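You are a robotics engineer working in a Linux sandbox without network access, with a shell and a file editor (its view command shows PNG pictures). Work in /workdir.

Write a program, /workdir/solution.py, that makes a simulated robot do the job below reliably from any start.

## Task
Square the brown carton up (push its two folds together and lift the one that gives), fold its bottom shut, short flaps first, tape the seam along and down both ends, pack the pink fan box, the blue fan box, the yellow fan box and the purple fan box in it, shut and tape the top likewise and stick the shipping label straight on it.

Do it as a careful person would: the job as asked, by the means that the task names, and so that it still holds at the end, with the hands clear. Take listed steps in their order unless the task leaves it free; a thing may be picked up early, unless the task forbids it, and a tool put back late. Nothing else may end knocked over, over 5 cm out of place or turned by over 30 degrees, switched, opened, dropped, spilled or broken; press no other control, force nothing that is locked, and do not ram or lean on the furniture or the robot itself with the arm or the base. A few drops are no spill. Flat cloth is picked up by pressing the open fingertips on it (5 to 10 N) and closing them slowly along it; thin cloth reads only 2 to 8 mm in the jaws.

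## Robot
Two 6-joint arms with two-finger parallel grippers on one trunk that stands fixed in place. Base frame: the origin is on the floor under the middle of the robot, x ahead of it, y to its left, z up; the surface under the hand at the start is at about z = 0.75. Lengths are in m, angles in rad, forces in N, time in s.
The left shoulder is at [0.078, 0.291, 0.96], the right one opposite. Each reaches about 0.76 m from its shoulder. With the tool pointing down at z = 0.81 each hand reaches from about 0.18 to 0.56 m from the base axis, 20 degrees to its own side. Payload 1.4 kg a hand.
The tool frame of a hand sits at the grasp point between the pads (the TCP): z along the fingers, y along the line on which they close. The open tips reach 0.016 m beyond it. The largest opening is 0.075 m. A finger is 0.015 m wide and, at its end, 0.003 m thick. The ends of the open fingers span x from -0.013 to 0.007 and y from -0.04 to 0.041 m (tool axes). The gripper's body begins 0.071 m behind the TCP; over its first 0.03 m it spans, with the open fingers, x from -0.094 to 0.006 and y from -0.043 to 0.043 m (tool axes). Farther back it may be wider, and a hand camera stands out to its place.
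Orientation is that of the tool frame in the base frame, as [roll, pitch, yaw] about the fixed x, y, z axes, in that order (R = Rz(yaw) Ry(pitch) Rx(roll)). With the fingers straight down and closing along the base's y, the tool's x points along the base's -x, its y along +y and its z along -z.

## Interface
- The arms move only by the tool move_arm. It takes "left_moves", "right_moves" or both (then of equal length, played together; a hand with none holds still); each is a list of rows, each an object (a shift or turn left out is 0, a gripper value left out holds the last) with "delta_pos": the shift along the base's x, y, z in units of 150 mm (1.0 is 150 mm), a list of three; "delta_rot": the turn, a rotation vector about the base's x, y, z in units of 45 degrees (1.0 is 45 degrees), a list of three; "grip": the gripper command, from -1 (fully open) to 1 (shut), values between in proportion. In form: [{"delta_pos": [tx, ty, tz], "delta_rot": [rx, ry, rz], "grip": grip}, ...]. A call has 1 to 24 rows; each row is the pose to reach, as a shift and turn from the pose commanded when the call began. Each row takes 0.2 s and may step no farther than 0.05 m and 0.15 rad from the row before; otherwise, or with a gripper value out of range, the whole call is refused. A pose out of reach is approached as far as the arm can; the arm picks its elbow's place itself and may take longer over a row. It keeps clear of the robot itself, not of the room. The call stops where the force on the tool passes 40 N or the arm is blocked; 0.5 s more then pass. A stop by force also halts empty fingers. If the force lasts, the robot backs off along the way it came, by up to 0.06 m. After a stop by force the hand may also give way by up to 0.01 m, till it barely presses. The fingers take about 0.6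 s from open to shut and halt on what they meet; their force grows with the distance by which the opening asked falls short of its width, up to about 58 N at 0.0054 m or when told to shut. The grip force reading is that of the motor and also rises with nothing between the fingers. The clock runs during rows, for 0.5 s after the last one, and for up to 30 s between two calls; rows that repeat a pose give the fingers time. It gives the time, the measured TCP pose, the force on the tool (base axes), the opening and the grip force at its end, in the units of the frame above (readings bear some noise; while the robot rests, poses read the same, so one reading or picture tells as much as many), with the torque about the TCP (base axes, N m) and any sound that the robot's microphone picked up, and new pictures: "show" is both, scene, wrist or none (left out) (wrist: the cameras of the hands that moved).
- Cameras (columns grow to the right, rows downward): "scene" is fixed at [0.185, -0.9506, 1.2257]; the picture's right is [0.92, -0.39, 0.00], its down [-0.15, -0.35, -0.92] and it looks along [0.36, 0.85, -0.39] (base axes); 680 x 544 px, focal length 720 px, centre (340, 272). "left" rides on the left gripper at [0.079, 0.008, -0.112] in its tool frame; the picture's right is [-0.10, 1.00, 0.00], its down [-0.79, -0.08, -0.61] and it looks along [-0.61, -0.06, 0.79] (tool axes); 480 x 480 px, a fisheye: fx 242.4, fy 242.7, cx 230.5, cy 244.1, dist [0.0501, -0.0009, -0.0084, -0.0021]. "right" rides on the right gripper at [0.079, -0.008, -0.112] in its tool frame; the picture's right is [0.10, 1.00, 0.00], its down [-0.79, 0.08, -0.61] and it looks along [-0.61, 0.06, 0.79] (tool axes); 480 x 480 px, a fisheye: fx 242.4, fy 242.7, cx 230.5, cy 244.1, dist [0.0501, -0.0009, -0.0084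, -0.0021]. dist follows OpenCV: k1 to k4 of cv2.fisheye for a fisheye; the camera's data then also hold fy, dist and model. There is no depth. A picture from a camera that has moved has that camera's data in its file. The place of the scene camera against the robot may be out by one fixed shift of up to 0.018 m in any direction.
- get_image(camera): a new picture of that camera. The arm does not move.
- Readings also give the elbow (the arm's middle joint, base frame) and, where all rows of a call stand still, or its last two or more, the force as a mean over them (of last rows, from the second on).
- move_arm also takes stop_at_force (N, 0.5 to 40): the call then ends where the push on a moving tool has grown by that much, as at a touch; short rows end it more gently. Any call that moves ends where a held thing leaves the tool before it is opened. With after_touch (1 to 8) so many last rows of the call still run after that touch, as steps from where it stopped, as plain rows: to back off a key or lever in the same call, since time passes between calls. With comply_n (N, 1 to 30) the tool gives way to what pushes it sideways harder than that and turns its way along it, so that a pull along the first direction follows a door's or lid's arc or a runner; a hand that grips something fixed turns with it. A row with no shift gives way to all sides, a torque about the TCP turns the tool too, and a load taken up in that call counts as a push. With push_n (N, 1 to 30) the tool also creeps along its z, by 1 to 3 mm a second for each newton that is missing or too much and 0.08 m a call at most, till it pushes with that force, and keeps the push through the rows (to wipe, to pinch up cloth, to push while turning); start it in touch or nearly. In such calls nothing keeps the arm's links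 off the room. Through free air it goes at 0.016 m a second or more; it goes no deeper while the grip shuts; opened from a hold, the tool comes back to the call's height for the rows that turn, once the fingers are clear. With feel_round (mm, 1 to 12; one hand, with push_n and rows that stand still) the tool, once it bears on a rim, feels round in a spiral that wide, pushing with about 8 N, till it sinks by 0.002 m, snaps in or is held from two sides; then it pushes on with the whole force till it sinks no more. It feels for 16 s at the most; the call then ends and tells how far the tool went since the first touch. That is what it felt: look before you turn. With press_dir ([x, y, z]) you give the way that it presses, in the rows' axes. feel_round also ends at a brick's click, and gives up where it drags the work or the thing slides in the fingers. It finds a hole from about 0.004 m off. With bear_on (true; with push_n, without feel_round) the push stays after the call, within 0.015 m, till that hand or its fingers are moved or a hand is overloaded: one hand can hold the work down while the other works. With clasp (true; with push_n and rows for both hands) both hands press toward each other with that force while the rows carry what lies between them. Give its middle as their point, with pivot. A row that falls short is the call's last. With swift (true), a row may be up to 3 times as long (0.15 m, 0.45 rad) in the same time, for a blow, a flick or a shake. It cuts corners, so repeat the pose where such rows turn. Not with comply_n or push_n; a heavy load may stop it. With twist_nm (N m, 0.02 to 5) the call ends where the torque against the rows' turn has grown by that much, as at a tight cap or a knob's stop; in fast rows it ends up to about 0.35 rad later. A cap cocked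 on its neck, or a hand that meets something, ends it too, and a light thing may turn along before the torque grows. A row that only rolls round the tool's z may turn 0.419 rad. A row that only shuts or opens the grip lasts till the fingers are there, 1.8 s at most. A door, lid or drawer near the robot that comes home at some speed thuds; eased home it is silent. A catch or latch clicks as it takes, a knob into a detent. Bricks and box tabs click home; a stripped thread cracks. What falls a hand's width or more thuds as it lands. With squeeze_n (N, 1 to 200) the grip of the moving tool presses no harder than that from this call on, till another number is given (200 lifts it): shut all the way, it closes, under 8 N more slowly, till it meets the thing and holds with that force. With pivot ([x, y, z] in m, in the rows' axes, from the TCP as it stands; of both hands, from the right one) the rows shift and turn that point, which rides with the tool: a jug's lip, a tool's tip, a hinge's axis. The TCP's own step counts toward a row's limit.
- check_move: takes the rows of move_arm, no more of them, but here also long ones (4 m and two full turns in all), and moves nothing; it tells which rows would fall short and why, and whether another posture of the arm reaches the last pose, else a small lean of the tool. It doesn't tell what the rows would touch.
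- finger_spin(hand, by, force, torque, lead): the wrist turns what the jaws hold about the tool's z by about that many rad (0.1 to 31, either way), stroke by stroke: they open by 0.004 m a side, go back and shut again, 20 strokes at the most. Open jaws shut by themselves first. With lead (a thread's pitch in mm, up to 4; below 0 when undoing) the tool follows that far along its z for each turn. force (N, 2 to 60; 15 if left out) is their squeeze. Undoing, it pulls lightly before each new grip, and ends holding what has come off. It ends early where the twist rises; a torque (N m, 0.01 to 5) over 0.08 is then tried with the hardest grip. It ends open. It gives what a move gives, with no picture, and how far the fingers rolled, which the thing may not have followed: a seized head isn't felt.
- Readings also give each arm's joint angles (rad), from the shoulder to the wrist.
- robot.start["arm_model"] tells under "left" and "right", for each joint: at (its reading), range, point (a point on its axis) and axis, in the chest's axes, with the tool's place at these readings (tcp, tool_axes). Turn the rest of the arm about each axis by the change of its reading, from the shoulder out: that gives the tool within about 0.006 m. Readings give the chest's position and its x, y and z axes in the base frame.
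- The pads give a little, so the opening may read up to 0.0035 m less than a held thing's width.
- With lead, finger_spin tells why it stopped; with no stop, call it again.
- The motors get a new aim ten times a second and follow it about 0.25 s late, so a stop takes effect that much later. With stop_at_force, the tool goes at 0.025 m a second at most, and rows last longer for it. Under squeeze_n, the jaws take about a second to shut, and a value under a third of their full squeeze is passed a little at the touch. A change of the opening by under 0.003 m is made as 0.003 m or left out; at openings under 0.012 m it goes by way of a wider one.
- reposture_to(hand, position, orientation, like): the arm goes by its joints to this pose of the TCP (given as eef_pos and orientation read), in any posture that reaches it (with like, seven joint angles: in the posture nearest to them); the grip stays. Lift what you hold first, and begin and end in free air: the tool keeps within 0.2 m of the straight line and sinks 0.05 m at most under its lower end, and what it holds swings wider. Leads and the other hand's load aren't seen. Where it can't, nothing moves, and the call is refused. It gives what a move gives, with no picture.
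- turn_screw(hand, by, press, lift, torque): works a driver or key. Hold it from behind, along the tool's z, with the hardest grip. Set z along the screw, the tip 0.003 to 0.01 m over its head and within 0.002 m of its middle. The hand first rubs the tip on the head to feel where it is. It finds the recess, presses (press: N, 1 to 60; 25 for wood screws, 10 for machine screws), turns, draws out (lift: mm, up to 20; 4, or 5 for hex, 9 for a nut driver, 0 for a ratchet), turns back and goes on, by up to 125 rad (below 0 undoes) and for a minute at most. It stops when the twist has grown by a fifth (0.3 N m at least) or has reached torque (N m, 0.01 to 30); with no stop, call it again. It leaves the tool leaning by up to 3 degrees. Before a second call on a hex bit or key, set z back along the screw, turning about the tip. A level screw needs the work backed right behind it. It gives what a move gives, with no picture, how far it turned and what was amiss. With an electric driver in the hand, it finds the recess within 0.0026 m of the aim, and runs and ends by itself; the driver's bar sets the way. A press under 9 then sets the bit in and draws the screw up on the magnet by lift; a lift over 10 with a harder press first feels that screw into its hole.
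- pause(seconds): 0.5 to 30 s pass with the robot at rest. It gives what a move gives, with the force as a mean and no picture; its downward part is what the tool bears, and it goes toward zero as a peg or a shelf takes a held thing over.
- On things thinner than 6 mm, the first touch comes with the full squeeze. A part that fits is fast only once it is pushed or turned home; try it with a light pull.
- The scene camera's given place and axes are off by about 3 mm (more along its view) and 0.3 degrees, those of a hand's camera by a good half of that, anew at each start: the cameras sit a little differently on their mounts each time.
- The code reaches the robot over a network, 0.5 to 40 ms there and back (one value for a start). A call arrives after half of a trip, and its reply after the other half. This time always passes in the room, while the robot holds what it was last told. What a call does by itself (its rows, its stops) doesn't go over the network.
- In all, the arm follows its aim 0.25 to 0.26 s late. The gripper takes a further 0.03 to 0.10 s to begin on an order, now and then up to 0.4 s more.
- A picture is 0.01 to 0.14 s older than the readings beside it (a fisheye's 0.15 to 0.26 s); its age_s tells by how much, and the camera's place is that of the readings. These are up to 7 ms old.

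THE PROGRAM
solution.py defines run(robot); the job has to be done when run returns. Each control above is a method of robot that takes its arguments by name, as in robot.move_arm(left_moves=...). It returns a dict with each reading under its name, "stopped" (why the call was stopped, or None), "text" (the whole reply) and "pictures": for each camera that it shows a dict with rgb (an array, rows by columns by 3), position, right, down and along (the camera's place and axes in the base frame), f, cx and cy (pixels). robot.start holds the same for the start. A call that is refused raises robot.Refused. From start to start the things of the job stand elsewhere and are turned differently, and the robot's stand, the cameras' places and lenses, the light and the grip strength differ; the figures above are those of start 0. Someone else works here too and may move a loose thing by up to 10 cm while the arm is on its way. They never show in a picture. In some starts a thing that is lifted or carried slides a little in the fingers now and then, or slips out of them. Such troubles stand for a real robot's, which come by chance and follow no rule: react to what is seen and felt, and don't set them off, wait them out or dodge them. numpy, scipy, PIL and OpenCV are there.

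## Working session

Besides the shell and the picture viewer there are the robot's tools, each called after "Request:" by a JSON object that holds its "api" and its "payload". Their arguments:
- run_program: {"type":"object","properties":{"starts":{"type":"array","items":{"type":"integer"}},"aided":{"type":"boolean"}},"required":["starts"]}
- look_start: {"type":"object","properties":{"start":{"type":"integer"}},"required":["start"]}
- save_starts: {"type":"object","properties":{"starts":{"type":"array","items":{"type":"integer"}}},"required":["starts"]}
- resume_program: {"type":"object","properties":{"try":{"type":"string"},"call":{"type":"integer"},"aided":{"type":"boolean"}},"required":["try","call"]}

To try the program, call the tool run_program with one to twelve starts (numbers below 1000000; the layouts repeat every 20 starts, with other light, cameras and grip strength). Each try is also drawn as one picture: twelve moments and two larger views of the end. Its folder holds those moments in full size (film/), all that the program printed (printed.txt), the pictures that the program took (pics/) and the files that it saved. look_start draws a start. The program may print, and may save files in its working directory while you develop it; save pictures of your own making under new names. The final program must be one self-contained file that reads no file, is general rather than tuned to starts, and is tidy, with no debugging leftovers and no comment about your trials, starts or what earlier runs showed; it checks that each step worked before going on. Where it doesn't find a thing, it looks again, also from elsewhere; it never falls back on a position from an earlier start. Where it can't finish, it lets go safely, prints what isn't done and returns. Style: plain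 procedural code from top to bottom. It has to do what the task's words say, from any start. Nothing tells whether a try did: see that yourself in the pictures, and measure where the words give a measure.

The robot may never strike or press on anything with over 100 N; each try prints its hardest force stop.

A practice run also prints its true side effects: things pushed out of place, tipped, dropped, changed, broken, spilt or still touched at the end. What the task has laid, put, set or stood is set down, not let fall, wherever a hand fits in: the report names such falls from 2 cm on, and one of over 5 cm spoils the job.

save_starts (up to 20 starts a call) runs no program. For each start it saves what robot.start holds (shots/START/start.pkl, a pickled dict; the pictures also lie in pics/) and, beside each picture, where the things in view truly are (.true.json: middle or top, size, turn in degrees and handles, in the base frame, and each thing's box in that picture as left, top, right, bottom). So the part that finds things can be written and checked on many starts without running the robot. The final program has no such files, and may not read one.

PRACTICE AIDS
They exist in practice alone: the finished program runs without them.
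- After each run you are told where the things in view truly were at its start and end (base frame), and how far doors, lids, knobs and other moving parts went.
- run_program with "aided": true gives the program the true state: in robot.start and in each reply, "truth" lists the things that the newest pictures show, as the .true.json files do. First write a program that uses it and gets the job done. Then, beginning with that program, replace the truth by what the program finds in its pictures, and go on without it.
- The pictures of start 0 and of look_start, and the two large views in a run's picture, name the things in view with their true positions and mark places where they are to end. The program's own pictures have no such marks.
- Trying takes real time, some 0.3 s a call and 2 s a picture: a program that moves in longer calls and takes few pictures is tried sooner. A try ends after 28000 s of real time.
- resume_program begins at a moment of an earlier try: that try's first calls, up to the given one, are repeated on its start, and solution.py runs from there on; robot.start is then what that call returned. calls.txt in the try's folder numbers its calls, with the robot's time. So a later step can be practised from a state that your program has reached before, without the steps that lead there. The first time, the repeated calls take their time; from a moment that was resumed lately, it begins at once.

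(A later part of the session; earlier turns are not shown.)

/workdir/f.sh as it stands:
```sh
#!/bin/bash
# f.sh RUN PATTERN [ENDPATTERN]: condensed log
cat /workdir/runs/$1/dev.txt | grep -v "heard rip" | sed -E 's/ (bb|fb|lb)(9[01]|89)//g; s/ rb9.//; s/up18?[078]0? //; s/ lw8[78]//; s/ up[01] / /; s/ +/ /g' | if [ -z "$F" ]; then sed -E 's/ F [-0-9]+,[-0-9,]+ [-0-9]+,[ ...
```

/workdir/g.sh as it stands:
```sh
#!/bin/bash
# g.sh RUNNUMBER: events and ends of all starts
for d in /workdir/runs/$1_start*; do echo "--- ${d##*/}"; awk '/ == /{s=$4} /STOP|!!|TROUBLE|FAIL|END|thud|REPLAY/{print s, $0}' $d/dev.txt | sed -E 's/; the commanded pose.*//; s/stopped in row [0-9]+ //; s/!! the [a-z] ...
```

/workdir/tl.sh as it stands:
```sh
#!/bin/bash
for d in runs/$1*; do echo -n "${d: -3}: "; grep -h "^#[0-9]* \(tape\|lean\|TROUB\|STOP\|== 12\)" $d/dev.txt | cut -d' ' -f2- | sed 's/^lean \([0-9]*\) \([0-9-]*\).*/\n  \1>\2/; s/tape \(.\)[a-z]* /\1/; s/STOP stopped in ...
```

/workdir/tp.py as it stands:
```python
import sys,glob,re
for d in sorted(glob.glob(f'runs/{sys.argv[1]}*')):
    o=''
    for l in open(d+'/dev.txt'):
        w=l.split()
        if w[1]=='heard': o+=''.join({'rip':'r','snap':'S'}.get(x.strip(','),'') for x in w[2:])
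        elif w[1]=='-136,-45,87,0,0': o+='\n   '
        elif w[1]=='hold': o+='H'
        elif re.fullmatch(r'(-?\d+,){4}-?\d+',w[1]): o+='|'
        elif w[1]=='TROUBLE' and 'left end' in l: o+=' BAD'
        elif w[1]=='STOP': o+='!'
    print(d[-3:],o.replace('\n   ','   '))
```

View /workdir/pics/a.png

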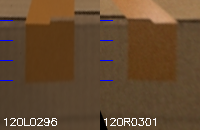

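Request:
{"api": "run_program", "payload": {"starts": [160,161,162,163,164,167,169,171,174,176], "aided": true}}

```text
start 160: the simulator could not run this start; take another

start 161: the program ran to its end; ended at 1840 s after 927 calls; force stops 0; side effects: none; picture: runs/072_start161/film.png
truly, at the start (base frame, m): brown carton middle [0.325, -0.045, 0.752], turned -90.0 degrees; pink fan box middle [0.378, 0.146, 0.77], turned 169.0 degrees; brown carton inside top [0.28, -0.045, 0.838], turned -90.0 degrees; blue fan box middle [0.258, 0.155, 0.77], turned -100.0 degrees; yellow fan box middle [0.549, 0.119, 0.77], turned 55.0 degrees; purple fan box middle [0.445, 0.235, 0.77], turned 3.0 degrees; shipping label middle [0.58, -0.33, 0.825], turned -90.0 degrees; brown carton back wall middle [0.325, -0.215, 0.762], turned to 178.0 degrees (shut 90.0, open 0.0); brown carton left wall middle [0.325, -0.01, 0.759], turned to 2.0 degrees (shut 90.0, open 0.0); brown carton front bottom flap middle [0.231, -0.045, 0.752], turned to 0.0 degrees (shut 90.0, open 0.0); brown carton back bottom flap middle [0.231, -0.215, 0.762], turned to 0.0 degrees (shut 90.0, open 0.0); brown carton left bottom flap middle [0.235, -0.01, 0.759], turned to 0.0 degrees (shut 90.0, open 0.0); brown carton front top flap middle [0.419, -0.045, 0.752], turned to 0.0 degrees (shut 90.0, open 0.0); brown carton back top flap middle [0.419, -0.215, 0.762], turned to 0.0 degrees (shut 90.0, open 0.0); brown carton right wall middle [0.325, -0.25, 0.755], turned to 2.0 degrees (shut 90.0, open 0.0); brown carton left top flap middle [0.415, -0.01, 0.759], turned to 0.0 degrees (shut 90.0, open 0.0)
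truly, at the end (base frame, m): brown carton middle [0.303, -0.212, 0.802], turned 123.0 degrees; shipping label middle [0.406, -0.14, 0.855], turned -149.0 degrees; brown carton right top flap middle [0.333, -0.095, 0.849], turned to 89.9 degrees (shut 90.0, open 0.0); red tape gun middle [0.354, -0.475, 0.779], turned 11.0 degrees; brown carton right wall middle [0.309, -0.06, 0.802], turned to 87.7 degrees (shut 90.0, open 0.0); brown carton back top flap middle [0.409, -0.136, 0.853], turned to 90.2 degrees (shut 90.0, open 0.0); brown carton left top flap middle [0.415, -0.23, 0.849], turned to 89.9 degrees (shut 90.0, open 0.0); brown carton left wall middle [0.44, -0.265, 0.802], turned to 87.7 degrees (shut 90.0, open 0.0); brown carton front top flap middle [0.339, -0.189, 0.853], turned to 90.1 degrees (shut 90.0, open 0.0); brown carton back wall middle [0.446, -0.113, 0.802], turned to 92.3 degrees (shut 90.0, open 0.0); brown carton front bottom flap middle [0.339, -0.189, 0.752], turned to 90.0 degrees (shut 90.0, open 0.0); label feeder middle [0.606, -0.33, 0.787], turned -90.0 degrees; small white plug middle [0.313, -0.714, 0.754], turned 0.0 degrees; small purple plug middle [0.357, -0.714, 0.754], turned 0.0 degrees; small black plug middle [0.269, -0.714, 0.754], turned 0.0 degrees; small pink plug middle [0.225, -0.714, 0.754], turned 0.0 degrees
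truly, parts that move: brown carton back wall turns from 90 (shut) to 0 (open) degrees: 178 at the start, 45 to 178 on the way, 92.3 at the end; brown carton left wall turns from 90 (shut) to 0 (open) degrees: 2 at the start, 2 to 135 on the way, 87.7 at the end; brown carton front bottom flap turns from 90 (shut) to 0 (open) degrees: 0 at the start, 0 to 90.3 on the way, 90 at the end; brown carton back bottom flap turns from 90 (shut) to 0 (open) degrees: 0 at the start, 0 to 90.4 on the way, 90 at the end; brown carton left bottom flap turns from 90 (shut) to 0 (open) degrees: 0 at the start, 0 to 148.5 on the way, 89.7 at the end; brown carton front top flap turns from 90 (shut) to 0 (open) degrees: 0 at the start, -108.9 to 90.3 on the way, 90.1 at the end; brown carton back top flap turns from 90 (shut) to 0 (open) degrees: 0 at the start, -0.7 to 90.3 on the way, 90.2 at the end; brown carton right wall turns from 90 (shut) to 0 (open) degrees: 2 at the start, 2 to 135 on the way, 87.7 at the end
Trouble: the controller broke the call off; the robot may have moved
Trouble: there is no room to handle the label
Trouble: there is no room to handle the label

start 162: the program ran to its end; ended at 1619 s after 770 calls; force stops 1, the hardest at 40 N; side effects: none; picture: runs/072_start162/film.png
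truly, at the start (base frame, m): brown carton middle [0.31, -0.072, 0.752], turned -82.0 degrees; pink fan box middle [0.347, 0.12, 0.77], turned 3.0 degrees; brown carton inside top [0.266, -0.078, 0.838], turned -82.0 degrees; blue fan box middle [0.339, 0.217, 0.77], turned 24.0 degrees; yellow fan box middle [0.508, 0.211, 0.77], turned -56.0 degrees; purple fan box middle [0.611, 0.207, 0.77], turned -84.0 degrees; shipping label middle [0.587, -0.285, 0.825], turned -85.0 degrees; brown carton left wall middle [0.305, -0.037, 0.759], turned to 2.0 degrees (shut 90.0, open 0.0); brown carton left bottom flap middle [0.216, -0.05, 0.759], turned to 0.0 degrees (shut 90.0, open 0.0); brown carton front bottom flap middle [0.217, -0.085, 0.752], turned to 0.0 degrees (shut 90.0, open 0.0); brown carton left top flap middle [0.394, -0.025, 0.759], turned to 0.0 degrees (shut 90.0, open 0.0); brown carton front top flap middle [0.403, -0.059, 0.752], turned to 0.0 degrees (shut 90.0, open 0.0); brown carton back wall middle [0.334, -0.24, 0.762], turned to 178.0 degrees (shut 90.0, open 0.0); brown carton back bottom flap middle [0.241, -0.253, 0.762], turned to 0.0 degrees (shut 90.0, open 0.0); brown carton right bottom flap middle [0.25, -0.288, 0.755], turned to -0.0 degrees (shut 90.0, open 0.0); brown carton back top flap middle [0.427, -0.227, 0.762], turned to 0.0 degrees (shut 90.0, open 0.0)
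truly, at the end (base frame, m): brown carton middle [0.3, -0.219, 0.802], turned 126.0 degrees; brown carton inside top [0.371, -0.168, 0.758], turned 126.0 degrees; shipping label middle [0.399, -0.139, 0.855], turned -146.0 degrees; brown carton front top flap middle [0.335, -0.193, 0.853], turned to 90.1 degrees (shut 90.0, open 0.0); brown carton left top flap middle [0.414, -0.23, 0.849], turned to 89.9 degrees (shut 90.0, open 0.0); brown carton left wall middle [0.44, -0.263, 0.802], turned to 87.7 degrees (shut 90.0, open 0.0); red tape gun middle [0.494, -0.481, 0.779], turned 21.0 degrees; small pink plug middle [0.275, -0.714, 0.754], turned 0.0 degrees; small black plug middle [0.319, -0.714, 0.754], turned 0.0 degrees; brown carton front bottom flap middle [0.335, -0.193, 0.752], turned to 90.0 degrees (shut 90.0, open 0.0); small white plug middle [0.363, -0.714, 0.754], turned 0.0 degrees; brown carton back top flap middle [0.402, -0.137, 0.853], turned to 90.2 degrees (shut 90.0, open 0.0); small purple plug middle [0.407, -0.714, 0.754], turned 0.0 degrees; brown carton right top flap middle [0.324, -0.1, 0.849], turned to 90.3 degrees (shut 90.0, open 0.0); brown carton back wall middle [0.437, -0.111, 0.802], turned to 92.3 degrees (shut 90.0, open 0.0); brown carton right wall middle [0.297, -0.066, 0.802], turned to 87.7 degrees (shut 90.0, open 0.0)
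truly, parts that move: brown carton left wall turns from 90 (shut) to 0 (open) degrees: 2 at the start, 2 to 135 on the way, 87.7 at the end; brown carton left bottom flap turns from 90 (shut) to 0 (open) degrees: 0 at the start, 0 to 148.6 on the way, 89.7 at the end; brown carton front bottom flap turns from 90 (shut) to 0 (open) degrees: 0 at the start, 0 to 90.4 on the way, 90 at the end; brown carton left top flap turns from 90 (shut) to 0 (open) degrees: 0 at the start, 0 to 97.6 on the way, 89.9 at the end; brown carton front top flap turns from 90 (shut) to 0 (open) degrees: 0 at the start, -108.6 to 90.3 on the way, 90.1 at the end; brown carton back wall turns from 90 (shut) to 0 (open) degrees: 178 at the start, 45 to 178 on the way, 92.3 at the end; brown carton back bottom flap turns from 90 (shut) to 0 (open) degrees: 0 at the start, 0 to 90.5 on the way, 90 at the end; brown carton right bottom flap turns from 90 (shut) to 0 (open) degrees: -0 at the start, -0 to 162.9 on the way, 89.7 at the end

start 163: the program ran to its end; ended at 1915 s after 952 calls; force stops 0; side effects: none; picture: runs/072_start163/film.png
truly, at the start (base frame, m): brown carton middle [0.302, -0.025, 0.752], turned -81.0 degrees; pink fan box middle [0.255, 0.201, 0.77], turned -3.0 degrees; brown carton inside top [0.258, -0.032, 0.838], turned -81.0 degrees; blue fan box middle [0.261, 0.283, 0.77], turned -5.0 degrees; yellow fan box middle [0.488, 0.164, 0.77], turned -15.0 degrees; purple fan box middle [0.53, 0.025, 0.77], turned -88.0 degrees; shipping label middle [0.54, -0.253, 0.825], turned -91.0 degrees; brown carton back wall middle [0.329, -0.192, 0.762], turned to 178.0 degrees (shut 90.0, open 0.0); brown carton left wall middle [0.297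, 0.01, 0.759], turned to 2.0 degrees (shut 90.0, open 0.0); brown carton front top flap middle [0.395, -0.01, 0.752], turned to 0.0 degrees (shut 90.0, open 0.0); brown carton back top flap middle [0.421, -0.178, 0.762], turned to 0.0 degrees (shut 90.0, open 0.0); brown carton left top flap middle [0.386, 0.024, 0.759], turned to 0.0 degrees (shut 90.0, open 0.0); brown carton front bottom flap middle [0.209, -0.039, 0.752], turned to 0.0 degrees (shut 90.0, open 0.0); brown carton back bottom flap middle [0.236, -0.207, 0.762], turned to 0.0 degrees (shut 90.0, open 0.0); brown carton left bottom flap middle [0.208, -0.004, 0.759], turned to 0.0 degrees (shut 90.0, open 0.0); brown carton right wall middle [0.334, -0.227, 0.755], turned to 2.0 degrees (shut 90.0, open 0.0)
truly, at the end (base frame, m): brown carton middle [0.318, -0.118, 0.802], turned 140.0 degrees; shipping label middle [0.54, -0.253, 0.825], turned -91.0 degrees; red tape gun middle [0.291, -0.503, 0.779], turned 36.0 degrees; small white plug middle [0.313, -0.664, 0.754], turned 0.0 degrees; small black plug middle [0.269, -0.664, 0.754], turned 0.0 degrees; small purple plug middle [0.357, -0.664, 0.754], turned 0.0 degrees; small pink plug middle [0.225, -0.664, 0.754], turned 0.0 degrees; brown carton right top flap middle [0.313, 0.002, 0.849], turned to 90.7 degrees (shut 90.0, open 0.0); brown carton front top flap middle [0.346, -0.085, 0.853], turned to 90.3 degrees (shut 90.0, open 0.0); label feeder middle [0.566, -0.254, 0.787], turned -91.0 degrees; brown carton left top flap middle [0.431, -0.102, 0.849], turned to 90.0 degrees (shut 90.0, open 0.0); brown carton right wall middle [0.279, 0.029, 0.802], turned to 87.7 degrees (shut 90.0, open 0.0); white test fan middle [0.498,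 -0.66, 0.804], turned -180.0 degrees; brown carton back top flap middle [0.397, -0.014, 0.853], turned to 90.2 degrees (shut 90.0, open 0.0); brown carton left wall middle [0.465, -0.128, 0.802], turned to 87.7 degrees (shut 90.0, open 0.0); brown carton front bottom flap middle [0.346, -0.085, 0.752], turned to 90.0 degrees (shut 90.0, open 0.0)
truly, parts that move: brown carton back wall turns from 90 (shut) to 0 (open) degrees: 178 at the start, 45 to 178 on the way, 92.3 at the end; brown carton left wall turns from 90 (shut) to 0 (open) degrees: 2 at the start, 2 to 135 on the way, 87.7 at the end; brown carton front top flap turns from 90 (shut) to 0 (open) degrees: 0 at the start, -108.3 to 90.3 on the way, 90.3 at the end; brown carton back top flap turns from 90 (shut) to 0 (open) degrees: 0 at the start, -0.6 to 90.3 on the way, 90.2 at the end; brown carton left top flap turns from 90 (shut) to 0 (open) degrees: 0 at the start, 0 to 97.5 on the way, 90 at the end; brown carton front bottom flap turns from 90 (shut) to 0 (open) degrees: 0 at the start, -1.5 to 90.4 on the way, 90 at the end; brown carton back bottom flap turns from 90 (shut) to 0 (open) degrees: 0 at the start, -1.5 to 90.4 on the way, 90 at the end; brown carton left bottom flap turns from 90 (shut) to 0 (open) degrees: 0 at the start, 0 to 149.1 on the way, 89.7 at the end
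Trouble: the gun is off its way
Trouble: the gun is off its way
Trouble: the gun is off its way
Trouble: the gun is off its way

start 164: the program ran to its end; ended at 1638 s after 773 calls; force stops 0; side effects: none; picture: runs/072_start164/film.png
truly, at the start (base frame, m): brown carton middle [0.428, 0.014, 0.752], turned -91.0 degrees; pink fan box middle [0.398, 0.213, 0.77], turned 1.0 degrees; brown carton inside top [0.384, 0.014, 0.838], turned -91.0 degrees; blue fan box middle [0.551, 0.2, 0.77], turned 2.0 degrees; yellow fan box middle [0.678, 0.098, 0.77], turned -98.0 degrees; purple fan box middle [0.611, 0.278, 0.77], turned 176.0 degrees; shipping label middle [0.774, -0.289, 0.825], turned -116.0 degrees; brown carton front bottom flap middle [0.334, 0.015, 0.752], turned to 0.0 degrees (shut 90.0, open 0.0); brown carton back bottom flap middle [0.332, -0.155, 0.762], turned to 0.0 degrees (shut 90.0, open 0.0); brown carton left bottom flap middle [0.339, 0.05, 0.759], turned to 0.0 degrees (shut 90.0, open 0.0); brown carton left wall middle [0.429, 0.049, 0.759], turned to 2.0 degrees (shut 90.0, open 0.0); brown carton right bottom flap middle [0.335, -0.19, 0.755], turned to -0.0 degrees (shut 90.0, open 0.0); brown carton back wall middle [0.426, -0.156, 0.762], turned to 178.0 degrees (shut 90.0, open 0.0); brown carton right wall middle [0.425, -0.192, 0.755], turned to 2.0 degrees (shut 90.0, open 0.0); brown carton left top flap middle [0.519, 0.047, 0.759], turned to 0.0 degrees (shut 90.0, open 0.0); brown carton front top flap middle [0.522, 0.012, 0.752], turned to 0.0 degrees (shut 90.0, open 0.0)
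truly, at the end (base frame, m): brown carton middle [0.349, -0.224, 0.802], turned 132.0 degrees; shipping label middle [0.377, -0.192, 0.855], turned -138.0 degrees; brown carton front top flap middle [0.381, -0.195, 0.853], turned to 90.1 degrees (shut 90.0, open 0.0); brown carton left top flap middle [0.463, -0.224, 0.849], turned to 89.9 degrees (shut 90.0, open 0.0); small pink plug middle [0.375, -0.664, 0.754], turned 0.0 degrees; red tape gun middle [0.506, -0.365, 0.779], turned 17.0 degrees; brown carton left wall middle [0.492, -0.255, 0.802], turned to 87.8 degrees (shut 90.0, open 0.0); small black plug middle [0.419, -0.664, 0.754], turned 0.0 degrees; brown carton front bottom flap middle [0.381, -0.195, 0.752], turned to 90.0 degrees (shut 90.0, open 0.0); small white plug middle [0.463, -0.664, 0.754], turned 0.0 degrees; brown carton back top flap middle [0.442, -0.132, 0.853], turned to 90.0 degrees (shut 90.0, open 0.0); brown carton right top flap middle [0.36, -0.104, 0.849], turned to 90.1 degrees (shut 90.0, open 0.0); small purple plug middle [0.507, -0.664, 0.754], turned 0.0 degrees; brown carton right wall middle [0.331, -0.072, 0.802], turned to 87.8 degrees (shut 90.0, open 0.0); brown carton back wall middle [0.474, -0.104, 0.802], turned to 92.2 degrees (shut 90.0, open 0.0)
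truly, parts that move: brown carton front bottom flap turns from 90 (shut) to 0 (open) degrees: 0 at the start, -3.8 to 90.3 on the way, 90 at the end; brown carton back bottom flap turns from 90 (shut) to 0 (open) degrees: 0 at the start, -3 to 90.4 on the way, 90 at the end; brown carton left bottom flap turns from 90 (shut) to 0 (open) degrees: 0 at the start, 0 to 148.5 on the way, 89.7 at the end; brown carton left wall turns from 90 (shut) to 0 (open) degrees: 2 at the start, 2 to 135 on the way, 87.8 at the end; brown carton right bottom flap turns from 90 (shut) to 0 (open) degrees: -0 at the start, -0 to 165.6 on the way, 89.7 at the end; brown carton back wall turns from 90 (shut) to 0 (open) degrees: 178 at the start, 45 to 178 on the way, 92.2 at the end; brown carton right wall turns from 90 (shut) to 0 (open) degrees: 2 at the start, 2 to 135 on the way, 87.8 at the end; brown carton left top flap turns from 90 (shut) to 0 (open) degrees: 0 at the start, 0 to 97.5 on the way, 89.9 at the end

start 167: the program ran to its end; ended at 1527 s after 722 calls; force stops 0; side effects: none; picture: runs/072_start167/film.png
truly, at the start (base frame, m): brown carton middle [0.376, -0.057, 0.752], turned -81.0 degrees; pink fan box middle [0.393, 0.149, 0.77], turned 171.0 degrees; brown carton inside top [0.332, -0.064, 0.838], turned -81.0 degrees; blue fan box middle [0.352, 0.269, 0.77], turned 172.0 degrees; yellow fan box middle [0.578, 0.168, 0.77], turned -1.0 degrees; purple fan box middle [0.614, -0.007, 0.77], turned -91.0 degrees; shipping label middle [0.702, -0.299, 0.825], turned -86.0 degrees; brown carton front bottom flap middle [0.283, -0.071, 0.752], turned to 0.0 degrees (shut 90.0, open 0.0); brown carton left bottom flap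 middle [0.281, -0.036, 0.759], turned to 0.0 degrees (shut 90.0, open 0.0); brown carton left wall middle [0.37, -0.022, 0.759], turned to 2.0 degrees (shut 90.0, open 0.0); brown carton back bottom flap middle [0.309, -0.239, 0.762], turned to 0.0 degrees (shut 90.0, open 0.0); brown carton back wall middle [0.402, -0.225, 0.762], turned to 178.0 degrees (shut 90.0, open 0.0); brown carton left top flap middle [0.459, -0.009, 0.759], turned to 0.0 degrees (shut 90.0, open 0.0); brown carton front top flap middle [0.468, -0.043, 0.752], turned to 0.0 degrees (shut 90.0, open 0.0); brown carton right bottom flap middle [0.318, -0.273, 0.755], turned to -0.0 degrees (shut 90.0, open 0.0); brown carton right wall middle [0.407, -0.26, 0.755], turned to 2.0 degrees (shut 90.0, open 0.0)
truly, at the end (base frame, m): brown carton middle [0.333, -0.222, 0.802], turned 130.0 degrees; brown carton inside top [0.399, -0.165, 0.758], turned 130.0 degrees; shipping label middle [0.424, -0.135, 0.855], turned -140.0 degrees; brown carton front top flap middle [0.366, -0.194, 0.853], turned to 90.0 degrees (shut 90.0, open 0.0); brown carton left top flap middle [0.447, -0.224, 0.849], turned to 89.8 degrees (shut 90.0, open 0.0); brown carton left wall middle [0.476, -0.256, 0.802], turned to 87.7 degrees (shut 90.0, open 0.0); small pink plug middle [0.325, -0.714, 0.754], turned 0.0 degrees; brown carton front bottom flap middle [0.366, -0.194, 0.752], turned to 90.0 degrees (shut 90.0, open 0.0); small black plug middle [0.369, -0.714, 0.754], turned 0.0 degrees; brown carton back top flap middle [0.428, -0.132, 0.853], turned to 90.1 degrees (shut 90.0, open 0.0); small white plug middle [0.413, -0.714, 0.754], turned 0.0 degrees; red tape gun middle [0.563, -0.48, 0.779],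 turned -12.0 degrees; brown carton right top flap middle [0.347, -0.102, 0.849], turned to 90.5 degrees (shut 90.0, open 0.0); small purple plug middle [0.457, -0.714, 0.754], turned 0.0 degrees; brown carton right wall middle [0.318, -0.07, 0.802], turned to 87.7 degrees (shut 90.0, open 0.0); brown carton back wall middle [0.461, -0.104, 0.802], turned to 92.3 degrees (shut 90.0, open 0.0)
truly, parts that move: brown carton front bottom flap turns from 90 (shut) to 0 (open) degrees: 0 at the start, 0 to 90.4 on the way, 90 at the end; brown carton left bottom flap turns from 90 (shut) to 0 (open) degrees: 0 at the start, 0 to 149.3 on the way, 89.7 at the end; brown carton left wall turns from 90 (shut) to 0 (open) degrees: 2 at the start, 2 to 135 on the way, 87.7 at the end; brown carton back bottom flap turns from 90 (shut) to 0 (open) degrees: 0 at the start, 0 to 90.5 on the way, 90 at the end; brown carton back wall turns from 90 (shut) to 0 (open) degrees: 178 at the start, 45 to 178 on the way, 92.3 at the end; brown carton left top flap turns from 90 (shut) to 0 (open) degrees: 0 at the start, 0 to 97.5 on the way, 89.8 at the end; brown carton front top flap turns from 90 (shut) to 0 (open) degrees: 0 at the start, -109.2 to 90.3 on the way, 90 at the end; brown carton right bottom flap turns from 90 (shut) to 0 (open) degrees: -0 at the start, -0 to 165 on the way, 89.7 at the end

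start 169: the program ran to its end; ended at 751 s after 373 calls; force stops 0; side effects: none; picture: runs/072_start169/film.png
truly, at the start (base frame, m): brown carton middle [0.34, -0.085, 0.752], turned -68.0 degrees; pink fan box middle [0.429, 0.137, 0.77], turned 171.0 degrees; brown carton inside top [0.299, -0.102, 0.838], turned -68.0 degrees; blue fan box middle [0.276, 0.166, 0.77], turned -23.0 degrees; yellow fan box middle [0.56, 0.081, 0.77], turned -71.0 degrees; purple fan box middle [0.553, 0.249, 0.77], turned -45.0 degrees; shipping label middle [0.68, -0.322, 0.825], turned -119.0 degrees; brown carton left wall middle [0.327, -0.052, 0.759], turned to 2.0 degrees (shut 90.0, open 0.0); brown carton left bottom flap middle [0.244, -0.086, 0.759], turned to 0.0 degrees (shut 90.0, open 0.0); brown carton front bottom flap middle [0.253, -0.12, 0.752], turned to 0.0 degrees (shut 90.0, open 0.0); brown carton back wall middle [0.404, -0.243, 0.762], turned to 178.0 degrees (shut 90.0, open 0.0); brown carton left top flap middle [0.411, -0.019, 0.759], turned to 0.0 degrees (shut 90.0, open 0.0); brown carton back bottom flap middle [0.316, -0.278, 0.762], turned to 0.0 degrees (shut 90.0, open 0.0); brown carton front top flap middle [0.427, -0.05, 0.752], turned to 0.0 degrees (shut 90.0, open 0.0); brown carton right bottom flap middle [0.333, -0.309, 0.755], turned to -0.0 degrees (shut 90.0, open 0.0); brown carton right wall middle [0.417, -0.275, 0.755], turned to 2.0 degrees (shut 90.0, open 0.0)
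truly, at the end (base frame, m): brown carton middle [0.328, -0.148, 0.886], turned -56.0 degrees; pink fan box middle [0.429, 0.138, 0.77], turned 172.0 degrees; brown carton inside top [0.4, -0.099, 0.931], turned -56.0 degrees; blue fan box middle [0.276, 0.166, 0.77], turned -23.0 degrees; yellow fan box middle [0.56, 0.081, 0.77], turned -71.0 degrees; purple fan box middle [0.553, 0.249, 0.77], turned -45.0 degrees; shipping label middle [0.68, -0.322, 0.825], turned -119.0 degrees; brown carton left bottom flap middle [0.356, -0.037, 0.934], turned to 89.1 degrees (shut 90.0, open 0.0); brown carton right wall middle [0.471, -0.202, 0.886], turned to 87.8 degrees (shut 90.0, open 0.0); brown carton back bottom flap middle [0.447, -0.075, 0.963], turned to 53.5 degrees (shut 90.0, open 0.0); brown carton right bottom flap middle [0.448, -0.166, 0.929], turned to 95.8 degrees (shut 90.0, open 0.0); brown carton left wall middle [0.333, -0.001, 0.886], turned to 87.8 degrees (shut 90.0, open 0.0); red tape gun middle [0.665, -0.473, 0.802], turned 122.0 degrees; brown carton front bottom flap middle [0.357, -0.128, 0.963], turned to 53.4 degrees (shut 90.0, open 0.0); brown carton back wall middle [0.475, -0.055, 0.886], turned to 92.2 degrees (shut 90.0, open 0.0); label feeder middle [0.703, -0.334, 0.787], turned -119.0 degrees
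truly, parts that move: brown carton left wall turns from 90 (shut) to 0 (open) degrees: 2 at the start, 2 to 135 on the way, 87.8 at the end; brown carton left bottom flap turns from 90 (shut) to 0 (open) degrees: 0 at the start, 0 to 147.6 on the way, 89.1 at the end; brown carton front bottom flap turns from 90 (shut) to 0 (open) degrees: 0 at the start, -1.5 to 90.3 on the way, 53.4 at the end; brown carton back wall turns from 90 (shut) to 0 (open) degrees: 178 at the start, 45 to 178 on the way, 92.2 at the end; brown carton left top flap turns from 90 (shut) to 0 (open) degrees: 0 at the start, 0 to 1.6 on the way, 1 at the end; brown carton back bottom flap turns from 90 (shut) to 0 (open) degrees: 0 at the start, -1.7 to 90.4 on the way, 53.5 at the end; brown carton front top flap turns from 90 (shut) to 0 (open) degrees: 0 at the start, -2.7 to 1.2 on the way, 0.9 at the end; brown carton right bottom flap turns from 90 (shut) to 0 (open) degrees: -0 at the start, -0 to 158.2 on the way, 95.8 at the end
Trouble: there is no room to move the gun
Trouble: there is no room to move the gun
Trouble: there is no room to move the gun

start 171: the program ran to its end; ended at 2093 s after 1032 calls; force stops 0; side effects: ec gun is still touched; picture: runs/072_start171/film.png
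truly, at the start (base frame, m): brown carton middle [0.409, 0.025, 0.752], turned -57.0 degrees; pink fan box middle [0.342, 0.241, 0.77], turned 30.0 degrees; brown carton inside top [0.371, 0.001, 0.838], turned -57.0 degrees; blue fan box middle [0.366, 0.363, 0.77], turned -3.0 degrees; yellow fan box middle [0.632, 0.202, 0.77], turned -143.0 degrees; purple fan box middle [0.509, 0.319, 0.77], turned 3.0 degrees; shipping label middle [0.743, -0.209, 0.825], turned -74.0 degrees; brown carton left bottom flap middle [0.314, 0.006, 0.759], turned to 0.0 degrees (shut 90.0, open 0.0); brown carton front bottom flap middle [0.33, -0.026, 0.752], turned to 0.0 degrees (shut 90.0, open 0.0); brown carton left wall middle [0.39, 0.055, 0.759], turned to 2.0 degrees (shut 90.0, open 0.0); brown carton back bottom flap middle [0.422, -0.168, 0.762], turned to 0.0 degrees (shut 90.0, open 0.0); brown carton back wall middle [0.501, -0.118, 0.762], turned to 178.0 degrees (shut 90.0, open 0.0); brown carton left top flap middle [0.466, 0.103, 0.759], turned to 0.0 degrees (shut 90.0, open 0.0); brown carton front top flap middle [0.488, 0.076, 0.752], turned to 0.0 degrees (shut 90.0, open 0.0); brown carton back top flap middle [0.58, -0.067, 0.762], turned to 0.0 degrees (shut 90.0, open 0.0); red tape gun middle [0.468, -0.391, 0.779], turned 24.0 degrees
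truly, at the end (base frame, m): brown carton middle [0.345, -0.218, 0.802], turned 127.0 degrees; shipping label middle [0.743, -0.209, 0.825], turned -74.0 degrees; red tape gun middle [0.461, -0.037, 1.218], turned 62.0 degrees; brown carton back top flap middle [0.445, -0.135, 0.853], turned to 90.3 degrees (shut 90.0, open 0.0); brown carton right top flap middle [0.366, -0.1, 0.849], turned to 90.5 degrees (shut 90.0, open 0.0); brown carton front top flap middle [0.379, -0.192, 0.853], turned to 90.2 degrees (shut 90.0, open 0.0)
truly, parts that move: brown carton left bottom flap turns from 90 (shut) to 0 (open) degrees: 0 at the start, 0 to 148.8 on the way, 89.7 at the end; brown carton front bottom flap turns from 90 (shut) to 0 (open) degrees: 0 at the start, -2.7 to 90.4 on the way, 90 at the end; brown carton left wall turns from 90 (shut) to 0 (open) degrees: 2 at the start, 2 to 133.4 on the way, 87.9 at the end; brown carton back bottom flap turns from 90 (shut) to 0 (open) degrees: 0 at the start, -2.5 to 90.5 on the way, 90 at the end; brown carton back wall turns from 90 (shut) to 0 (open) degrees: 178 at the start, 46.6 to 178 on the way, 92.1 at the end; brown carton left top flap turns from 90 (shut) to 0 (open) degrees: 0 at the start, 0 to 97.4 on the way, 90 at the end; brown carton front top flap turns from 90 (shut) to 0 (open) degrees: 0 at the start, -108.6 to 90.3 on the way, 90.2 at the end; brown carton back top flap turns from 90 (shut) to 0 (open) degrees: 0 at the start, -1.6 to 90.3 on the way, 90.3 at the end
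Trouble: the gun is off its way
Trouble: row 1 steps farther than a row can; nothing moved
Trouble: the gun is off its way
Trouble: row 1 steps farther than a row can; nothing moved
Trouble: row 1 steps farther than a row can; nothing moved

start 174: the program ran to its end; ended at 1624 s after 785 calls; force stops 0; side effects: none; picture: runs/072_start174/film.png
truly, at the start (base frame, m): brown carton middle [0.472, -0.019, 0.752], turned -83.0 degrees; pink fan box middle [0.435, 0.195, 0.77], turned 2.0 degrees; brown carton inside top [0.428, -0.024, 0.838], turned -83.0 degrees; blue fan box middle [0.435, 0.285, 0.77], turned -3.0 degrees; yellow fan box middle [0.69, 0.085, 0.77], turned -109.0 degrees; purple fan box middle [0.594, 0.232, 0.77], turned 20.0 degrees; shipping label middle [0.73, -0.28, 0.825], turned -90.0 degrees; brown carton front bottom flap middle [0.379, -0.03, 0.752], turned to 0.0 degrees (shut 90.0, open 0.0); brown carton left bottom flap middle [0.378, 0.005, 0.759], turned to 0.0 degrees (shut 90.0, open 0.0); brown carton back bottom flap middle [0.399, -0.199, 0.762], turned to 0.0 degrees (shut 90.0, open 0.0); brown carton right bottom flap middle [0.407, -0.233, 0.755], turned to -0.0 degrees (shut 90.0, open 0.0); brown carton left wall middle [0.468, 0.016, 0.759], turned to 2.0 degrees (shut 90.0, open 0.0); brown carton back wall middle [0.492, -0.188, 0.762], turned to 178.0 degrees (shut 90.0, open 0.0); brown carton right wall middle [0.496, -0.223, 0.755], turned to 2.0 degrees (shut 90.0, open 0.0); brown carton left top flap middle [0.557, 0.027, 0.759], turned to 0.0 degrees (shut 90.0, open 0.0); brown carton front top flap middle [0.565, -0.008, 0.752], turned to 0.0 degrees (shut 90.0, open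 0.0)
truly, at the end (base frame, m): brown carton middle [0.356, -0.22, 0.802], turned 130.0 degrees; shipping label middle [0.389, -0.188, 0.855], turned -141.0 degrees; brown carton front top flap middle [0.389, -0.192, 0.853], turned to 90.1 degrees (shut 90.0, open 0.0); red tape gun middle [0.501, -0.427, 0.779], turned 12.0 degrees; brown carton left top flap middle [0.47, -0.223, 0.849], turned to 89.9 degrees (shut 90.0, open 0.0); small pink plug middle [0.375, -0.664, 0.754], turned 0.0 degrees; brown carton left wall middle [0.499, -0.254, 0.802], turned to 87.7 degrees (shut 90.0, open 0.0); small black plug middle [0.419, -0.664, 0.754], turned 0.0 degrees; brown carton front bottom flap middle [0.389, -0.192, 0.752], turned to 90.0 degrees (shut 90.0, open 0.0); small white plug middle [0.463, -0.664, 0.754], turned 0.0 degrees; brown carton right top flap middle [0.37, -0.101, 0.849], turned to 90.2 degrees (shut 90.0, open 0.0); brown carton back top flap middle [0.451, -0.131, 0.853], turned to 90.0 degrees (shut 90.0, open 0.0); small purple plug middle [0.507, -0.664, 0.754], turned 0.0 degrees; brown carton right wall middle [0.341, -0.069, 0.802], turned to 87.7 degrees (shut 90.0, open 0.0); brown carton back wall middle [0.484, -0.103, 0.802], turned to 92.3 degrees (shut 90.0, open 0.0)
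truly, parts that move: brown carton front bottom flap turns from 90 (shut) to 0 (open) degrees: 0 at the start, 0 to 90.4 on the way, 90 at the end; brown carton left bottom flap turns from 90 (shut) to 0 (open) degrees: 0 at the start, 0 to 145.9 on the way, 89.7 at the end; brown carton back bottom flap turns from 90 (shut) to 0 (open) degrees: 0 at the start, 0 to 90.5 on the way, 90 at the end; brown carton right bottom flap turns from 90 (shut) to 0 (open) degrees: -0 at the start, -0 to 167.2 on the way, 89.7 at the end; brown carton left wall turns from 90 (shut) to 0 (open) degrees: 2 at the start, 2 to 134.1 on the way, 87.7 at the end; brown carton back wall turns from 90 (shut) to 0 (open) degrees: 178 at the start, 45.9 to 178 on the way, 92.3 at the end; brown carton right wall turns from 90 (shut) to 0 (open) degrees: 2 at the start, 2 to 134.1 on the way, 87.7 at the end; brown carton left top flap turns from 90 (shut) to 0 (open) degrees: 0 at the start, 0 to 97.5 on the way, 89.9 at the end

start 176: the program ran to its end; ended at 1834 s after 862 calls; force stops 0; side effects: none; picture: runs/072_start176/film.png
truly, at the start (base frame, m): brown carton middle [0.392, -0.031, 0.752], turned -96.0 degrees; pink fan box middle [0.234, 0.123, 0.77], turned 5.0 degrees; brown carton inside top [0.348, -0.026, 0.838], turned -96.0 degrees; blue fan box middle [0.281, 0.211, 0.77], turned 10.0 degrees; yellow fan box middle [0.47, 0.161, 0.77], turned -6.0 degrees; purple fan box middle [0.513, 0.243, 0.77], turned -8.0 degrees; shipping label middle [0.605, -0.375, 0.825], turned -66.0 degrees; brown carton back bottom flap middle [0.281, -0.19, 0.762], turned to 0.0 degrees (shut 90.0, open 0.0); brown carton back wall middle [0.375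, -0.2, 0.762], turned to 178.0 degrees (shut 90.0, open 0.0); brown carton front bottom flap middle [0.299, -0.021, 0.752], turned to 0.0 degrees (shut 90.0, open 0.0); brown carton left bottom flap middle [0.306, 0.013, 0.759], turned to 0.0 degrees (shut 90.0, open 0.0); brown carton left wall middle [0.396, 0.004, 0.759], turned to 2.0 degrees (shut 90.0, open 0.0); brown carton back top flap middle [0.468, -0.209, 0.762], turned to 0.0 degrees (shut 90.0, open 0.0); brown carton front top flap middle [0.485, -0.04, 0.752], turned to 0.0 degrees (shut 90.0, open 0.0); brown carton left top flap middle [0.485, -0.005, 0.759], turned to 0.0 degrees (shut 90.0, open 0.0); red tape gun middle [0.32, -0.449, 0.779], turned 11.0 degrees
truly, at the end (base frame, m): brown carton middle [0.317, -0.215, 0.802], turned 122.0 degrees; brown carton inside top [0.39, -0.168, 0.758], turned 122.0 degrees; shipping label middle [0.42, -0.144, 0.855], turned 33.0 degrees; red tape gun middle [0.323, -0.449, 0.779], turned 13.0 degrees; brown carton left top flap middle [0.429, -0.233, 0.849], turned to 89.8 degrees (shut 90.0, open 0.0); brown carton front top flap middle [0.353, -0.192, 0.853], turned to 90.1 degrees (shut 90.0, open 0.0); brown carton left wall middle [0.454, -0.268, 0.802], turned to 87.7 degrees (shut 90.0, open 0.0); small black plug middle [0.269, -0.714, 0.754], turned 0.0 degrees; small white plug middle [0.313, -0.714, 0.754], turned 0.0 degrees; small pink plug middle [0.225, -0.714, 0.754], turned 0.0 degrees; brown carton front bottom flap middle [0.353, -0.192, 0.752], turned to 90.0 degrees (shut 90.0, open 0.0); small purple plug middle [0.357, -0.714, 0.754], turned 0.0 degrees; brown carton back top flap middle [0.423, -0.139, 0.853], turned to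 90.1 degrees (shut 90.0, open 0.0); brown carton right top flap middle [0.347, -0.098, 0.849], turned to 89.9 degrees (shut 90.0, open 0.0); white test fan middle [0.498, -0.71, 0.804], turned -180.0 degrees; label feeder middle [0.628, -0.364, 0.787], turned -66.0 degrees
truly, parts that move: brown carton back bottom flap turns from 90 (shut) to 0 (open) degrees: 0 at the start, -1 to 90.4 on the way, 90 at the end; brown carton back wall turns from 90 (shut) to 0 (open) degrees: 178 at the start, 45 to 178 on the way, 92.3 at the end; brown carton front bottom flap turns from 90 (shut) to 0 (open) degrees: 0 at the start, 0 to 90.4 on the way, 90 at the end; brown carton left bottom flap turns from 90 (shut) to 0 (open) degrees: 0 at the start, 0 to 148.3 on the way, 89.7 at the end; brown carton left wall turns from 90 (shut) to 0 (open) degrees: 2 at the start, 2 to 135 on the way, 87.7 at the end; brown carton back top flap turns from 90 (shut) to 0 (open) degrees: 0 at the start, -0.8 to 90.3 on the way, 90.1 at the end; brown carton front top flap turns from 90 (shut) to 0 (open) degrees: 0 at the start, -87.5 to 90.3 on the way, 90.1 at the end; brown carton left top flap turns from 90 (shut) to 0 (open) degrees: 0 at the start, 0 to 97.4 on the way, 89.8 at the end
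Trouble: there is no room to reach the pink box
```

```bash
cd /workdir; ./tl.sh 072 | cut -c1-330; python3 tp.py 072; ./g.sh 072 9
```

```text
160:    20>19 s100 l100 r12 r100 TOP    14>14 s100 l100 r100 T:the controller b call:67 T:the controller b call:67 
161:    20>21 s100 l100 r50 r100 TOP    20>20 s100 l100 r100 T:the controller b call:67 T:there is no room take_label:2180 T:there is no room take_label:2180 
162:    20>19 s100 l100 r100 STOP23l-forc TOP    20>20 s100 l100 r100 
163:    20>19 T:the gun is off i tape_seam:1835    14>14 s100 l100 r100 TOP    14>14 T:the gun is off i tape_seam:1835    14>12 T:the gun is off i tape_seam:1835    14>12 T:the gun is off i tape_seam:1835 
164:    14>15 s100 l100 r12 r100 TOP    14>14 s94 l100 r100 
167:    20>19 s100 l100 r12 r100 TOP    14>13 s100 l100 r100 
169: STOP23r-held T:there is no room ready_gun:1740 T:there is no room ready_gun:1740 T:there is no room ready_gun:1740 
171:    14>13 STOP24r-arm  T:the gun is off i roll_on_end:1792 STOP24r-arm  STOP1r-arm     14>13 STOP24r-arm  STOP22l-arm  s100 l100 r12 r100 STOP13l-held TOP    14>13 STOP24r-arm  STOP1r-arm  T:row 1 steps fart call:67 STOP7r-arm     14>12 STOP24r-arm  T:the gun is off i roll_on_end:1790 STOP24r-arm  STOP1r-arm     14>13 STOP24
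174:    20>21 s100 l100 r94 TOP    20>20 s100 l100 r50 r100 
176:    20>19 s100 l100 r100 T:there is no room pack:2061 TOP    20>19 s100 l100 r100 
160 ||r|r||r|Hrrrrrr|||r|r||S|||||r|r||rr|Hrrrrrr|||r|r||S|||
161 ||r|r||r|Hrrrrrr|||r|r||S|||||r|r||r|Hrrrrrr|||r|r||S|||
162 ||r|r||r|Hrrrrrr|||r|r||S|||!||r|r||r|Hrrrrrrr|||r|r||S|||
163 ||r|r||r|Hrrrrrr|S||r|r|r||Hrrrrrrr||||r||S|||||r|r||r|Hrrrrrrr|S||r|r|r||Hrrrrrr|S||r|r||r|Hrrrrrr|S
164 ||r|r||r|Hrrrrrr|||r|r||S|||||r|r||rr|Hrrrrrr|||r|r||S|||
167 ||r|r||r|Hrrrrrr|||r|r||S|||||r|r||r|Hrrrrrr|||r|r||S|||
169 !
171 ||r|r|!r||Hrrrrrr|||S|!!||r|r|!r!||Hrrrrrr|||r|r||S|||!||r|r||rr|Hrrrrrr|||r|r||S|||!!!||r|r|!|r|HrrS|||!!||r|r|r||Hrrrrrr|||r|r||S|||!!!!!
174 ||r|r||r|Hrrrrrr|||r|r||S|||||r|r|r||Hrrrrrr|||r|r||S|||
176 ||r|r||r|Hrrrrrr|||r|r||S|||||r|r||r|Hrrrrrr|||r|r||S|||
--- 072_start160
stick_label #737 TROUBLE the controller broke the call off; the robot may have moved stick_label:2206 rest:882 travel:476 send:346 f:2306 call:67 _answer:53
stick_label #744 !! left hand ou 10 (row 10: the arm can't take that pose from this posture; short by 0.02 m and 0.087 rad)
stick_label #746 TROUBLE the controller broke the call off; the robot may have moved let_go:2262 rest:882 travel:476 send:346 f:2306 call:67 _answer:53
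stick_label #748 !! right hand o : row 8 (row 8: joint 4 at its end (1 is at the shoulder); short by 0.027 m and 0.035 rad)
--- 072_start161
stick_label #855 TROUBLE the controller broke the call off; the robot may have moved stick_label:2206 rest:882 travel:476 send:346 f:2306 call:67 _answer:53
stick_label #862 !! left hand ou : row 9 (row 9: joint 4 at its end (1 is at the shoulder); short by 0.005 m and 0.017 rad)
stick_label #882 TROUBLE there is no room to handle the label stick_label:2200 take_label:2180 label_plan:2164
stick_label #907 TROUBLE there is no room to handle the label stick_label:2200 take_label:2180 label_plan:2164
stick_label #926 FAIL
stick_label #926 END t=1840
--- 072_start162
seal #251 !! right forearm leant on something, up to 5 N
flip #318 STOP (left hand): the force on the tool passed its limit at 40 N (the readings are from after the stop)
stick_label #770 END t=1619
--- 072_start163
seal #739 !! right hand o rm can: row 1 (row 1: the arm would meet the robot's body; short by 0.003 m and 0.017 rad)
seal #826 !! right hand o  arm can: row 8 (row 8: the arm would meet the robot's body; short by 0.005 m and 0.0 rad)
seal #827 TROUBLE the gun is off its way seal:1880 tape_seam:1835 roll:1781
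seal #832 !! right hand o  arm can: row 1 (row 1: the arm would meet the robot's body; short by 0.008 m and 0.0 rad)
seal #921 !! right hand o  arm can: row 8 (row 8: the arm would meet the robot's body; short by 0.007 m and 0.0 rad)
seal #922 TROUBLE the gun is off its way seal:1880 tape_seam:1835 roll:1781
seal #927 !! right hand o  arm can: row 1 (row 1: the arm would meet the robot's body; short by 0.009 m and 0.0 rad)
seal #952 FAIL
seal #952 END t=1915
--- 072_start164
stick_label #773 END t=1638
--- 072_start167
seal #207 !! left forearm leant on something, up to 8 N
stick_label #722 END t=1527
--- 072_start169
seal #225 STOP (right hand): the held thing left the tool
seal #235 TROUBLE there is no room to move the gun seal:1879 take_gun:1761 ready_gun:1740 parking_spot:1727
seal #294 TROUBLE there is no room to move the gun seal:1879 take_gun:1761 ready_gun:1740 parking_spot:1727
seal #350 TROUBLE there is no room to move the gun seal:1879 take_gun:1761 ready_gun:1740 parking_spot:1727
seal #373 FAIL
seal #373 END t=751
--- 072_start171
seal #1019 TROUBLE row 1 steps farther than a row can; nothing moved seal:1881 lay_gun_down:1846 put_back:1152 bring:1114 travel:476 send:346 f:2306 call:67 _answer:53
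seal #1022 !! left forearm leant on something, up to 5 N
seal #1023 STOP (right hand): the arm was blocked
seal #1023 !! left forearm leant on something, up to 5 N
seal #1025 STOP (right hand): the arm was blocked
seal #1028 STOP (right hand): the arm was blocked
seal #1029 TROUBLE row 1 steps farther than a row can; nothing moved let_go:2261 put_back:1152 bring:1114 travel:476 send:346 f:2306 call:67 _answer:53
seal #1029 FAIL
seal #1029 END t=2093
--- 072_start174
stick_label #785 END t=1624
--- 072_start176
pack_boxes #441 TROUBLE there is no room to reach the pink box pack_boxes:2080 pack:2061 shift_box:1991
stick_label #862 END t=1834
```

```bash
cd /workdir; cat parts/pa_label.py; for s in 160 161; do echo "-- $s"; W=200 F=1 ./f.sh 072_start$s '== 14' | head -24; done
```

```text
# ---------------------------------------------------------------- the label

PINCH = .015
DROOP = 17
LABEL_BALLS = np.array([(*(Ry(DROOP) @ [x, y, 0] - [.04, 0, 0]), .012) for x in (0, .03, .06, .09) for y in (-.03, 0, .03)])


def label_grip(at, R, slant, side, lean, back=0., up=0.):
    """Fingers above and below the near end of a label, coming in at a slant and bending that end up by a lean."""
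    return at + R @ [PINCH - LABEL[0] / 2 - back, -.02 * sin(slant), up], R @ Ry(lean) @ Rz(slant) @ Ry(90) @ Rz(90 * side)


def label_plan():
    """A way to take the label that also lets the hand lay it along the seam, in the middle of a long flap."""
    label, carton, plans = things['label'], things['carton'], []
    blocks = obstacles('label') + label.blocks[:1]
    for grip in product(range(-45, 46, 15), (1, -1)):
        picks = [option('right', [label_grip(label.at, label.R, *grip, lean, back * cos(lean / 2), back * sin(lean / 2) + .002)
                                  for back in (.03, 0)], blocks, .04, lean=lean, bonus=-lean / 1000)
                 for lean in range(0, 51, 5)]
        lays = []
        for flap, way, lean in product((-1, 1), (-1, 1), range(20, 51, 5)):
            spot = carton.at + carton.R @ [flap * .04, 0, HINGE[FAR] + .002], carton.R @ Rz(90 * way)
            steps = ((lean - 15, 0, .1), (lean - 15, -lean / 4000, .097 * sin(lean)), (lean - 8, -lean / 10000, lean / 1100),
                     (lean, 0, .008), (lean, 0, .012), (lean, .04, .02))
            lays.append(option('right', [label_grip(*spot, *grip, *step) for step in steps], blocks, .002, spot=spot, lean=lean,
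                               bonus=-lean / 1000))
        plans += [Record(pick=pick, lay=lay, grip=grip, room=min(pick.room, lay.room, .004),
                         bonus=pick.bonus + lay.bonus - abs(grip[0]) / 3000)
                  for pick, lay in product(ranked(picks), ranked(lays))]
    return best_of(plans, 'handle the label')


def see_label(at, R, views):
    """How far a label that is about at this pose is turned from it, or None if there is none."""
    x, match = fit(lambda x: [solid(block(at + [x[0], x[1], 0], Rz(x[2]) @ R, LABEL))], [NONE], [.004, .004, 4],
                   views, [whiteness(view) for view in views], vec(.02, .02, 20))
    keep('label', views, (at, R)); say('label', I(x * [1000, 1000, 1]), '%.2f' % match, *[I(DEV.T['shipping label'][k], f) for k, f in (('centre', 1000), ('yaw', 1), ('tilt', 1), ('foot_top_z', 1000)) if 'shipping label' in DEV.T])  # dev
    return x[2] if match > .5 else None


def take_label():
    """Peels the label off its feeder and brings it over the carton."""
    for _ in attempts('take the label', 4):
        rest('left')
        look('right', corners_of(things['label'].blocks[1]), (), 70)
        label, plan = find_again('label', 'right'), label_plan()
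        say('plan', plan.grip, plan.pick.lean, plan.lay.lean, I(plan.lay.spot[0], 1000), I(plan.room, 1e4))  # dev
        travel('right', plan.pick.poses[0], opening=.04)
        settle('right')
        move(.008, right=plan.pick.poses[1])
        settle('right')
        set_jaws(squeeze=20, right=0)
        move(.006, right=label_grip(label.at, label.R, *plan.grip, plan.pick.lean, .01, .1))
        arms['right'].load = load_of(label_grip(NONE, np.eye(3), *plan.grip, 0), LABEL_BALLS, 0, NONE, -.001)
        travel('right', plan.lay.poses[0], step=.02)
        settle('right')
        R = plan.lay.spot[1] @ Ry(plan.lay.lean - 15 + DROOP)
        at = plan.lay.poses[0][0] - R @ label_grip(NONE, np.eye(3), *plan.grip, 0)[0]
        if see_label(at, R, look('left', corners_of(block(at, R, LABEL)), (), 55)) is not None:
            return plan.lay
        arms['right'].load = None


def stick_label():
    """Lays the label down from its far end on, and draws the fingers out from under its near end."""
    lay = take_label()
    move(.008, right=lay.poses[1])
    move(.004, right=lay.poses[2:4])
    arms['right'].load = None
    move(grip={'right': .013}, hold=3, right=lay.poses[4])
    move(.004, right=lay.poses[5])
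    rest('left')
    smooth_label(*lay.spot)


def smooth_label(at, R):
    """Presses the whole label down with the fingertips, and looks whether it sits straight."""
    spots = [at + R @ [x, 0, 0] for x in np.linspace(.05, -.05, 9)]
    dabs = best_of((option('right', [(spot, R @ Ry(lean) @ Rz(turn) @ DOWN) for spot in spots], obstacles('carton'), .05,
                           bonus=-abs(lean) / 1000) for lean, turn in product((0, -10, 10, -20, 20), (0, 180))),
                   'smooth the label').poses
    travel('right', shifted(dabs[0], .03 * UP), opening=.015)
    settle('right')
    for opening in (.015, .05):
        move(grip={'right': opening}, hold=2, right=shifted(dabs[0], .015 * UP))
        move(.012, right=[step for dab in dabs for step in (shifted(dab, .012 * UP), dab, (*dab, -12 * UP), (*dab, -12 * UP),
                                                            shifted(dab, .012 * UP))])
    move(right=shifted(dabs[-1], .05 * UP))
    askew = see_label(at, R, look_around(corners_of(block(at, R, LABEL)), 70))
    note('labelled')  # dev
    rest(*HANDS)
    if askew is None or abs(askew) > 8:
        raise Stuck('the label does not sit straight on the carton')
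-- 160
#716 == 14 stick_label t=1494
#720 again label 1 0.82 1,-0,-1
#720 plan (30, -1) 20 20 433,-138,856 20
#733 label -6,-2,-3 0.95 437,-132,939 -140 22 921,956
#737 TROUBLE the controller broke the call off; the robot may have moved stick_label:2206 rest:882 travel:476 send:346 f:2306 call:67 _answer:53
#744 !! left hand ou 10 (row 10: the arm can't take that pose from this posture; short by 0.02 m and 0.087 rad)
#746 TROUBLE the controller broke the call off; the robot may have moved let_go:2262 rest:882 travel:476 send:346 f:2306 call:67 _answer:53
#748 !! right hand o : row 8 (row 8: joint 4 at its end (1 is at the shoulder); short by 0.027 m and 0.035 rad)
-- 161
#833 == 14 stick_label t=1651
#837 again label 1 0.88 1,2,1
#837 plan (45, -1) 15 25 406,-143,856 11
#851 label -4,-2,0 0.94 405,-136,937 -149 27 915,959
#855 TROUBLE the controller broke the call off; the robot may have moved stick_label:2206 rest:882 travel:476 send:346 f:2306 call:67 _answer:53
#862 !! left hand ou : row 9 (row 9: joint 4 at its end (1 is at the shoulder); short by 0.005 m and 0.017 rad)
#873 seen 372,-165,803 y32 s93 99,90,88,90 0.64 C 374,-162,802 y-147/0 bt90 ft90 lt90 rt90 F -0,0,0 0,0,2
#874 again gun 1 0.95 7,117,-53
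#876 again gun 2 0.83 0,-0,-0
#880 again label 1 0.97 -176,212,-62
#882 again label 2 0.98 -181,212,-60
#882 TROUBLE there is no room to handle the label stick_label:2200 take_label:2180 label_plan:2164
#898 seen 372,-165,803 y32 s93 101,90,88,90 0.64 C 374,-162,802 y-147/0 bt90 ft90 lt90 rt90 F 1,-0,-1 0,-0,-1
#899 again gun 1 0.95 -7,81,-36
#901 again gun 2 0.83 -0,-2,1
#905 again label 1 0.97 7,-16,2
#907 again label 2 0.84 15,-23,1
#907 TROUBLE there is no room to handle the label stick_label:2200 take_label:2180 label_plan:2164
#923 seen 372,-165,803 y32 s93 101,90,88,90 0.64 C 374,-162,802 y-147/0 bt90 ft90 lt90 rt90 F -0,-0,-0 -0,-0,0
#924 again gun 1 0.94 -8,25,-12
#926 again gun 2 0.82 2,-0,0
#926 FAIL
#926 END t=1840
```

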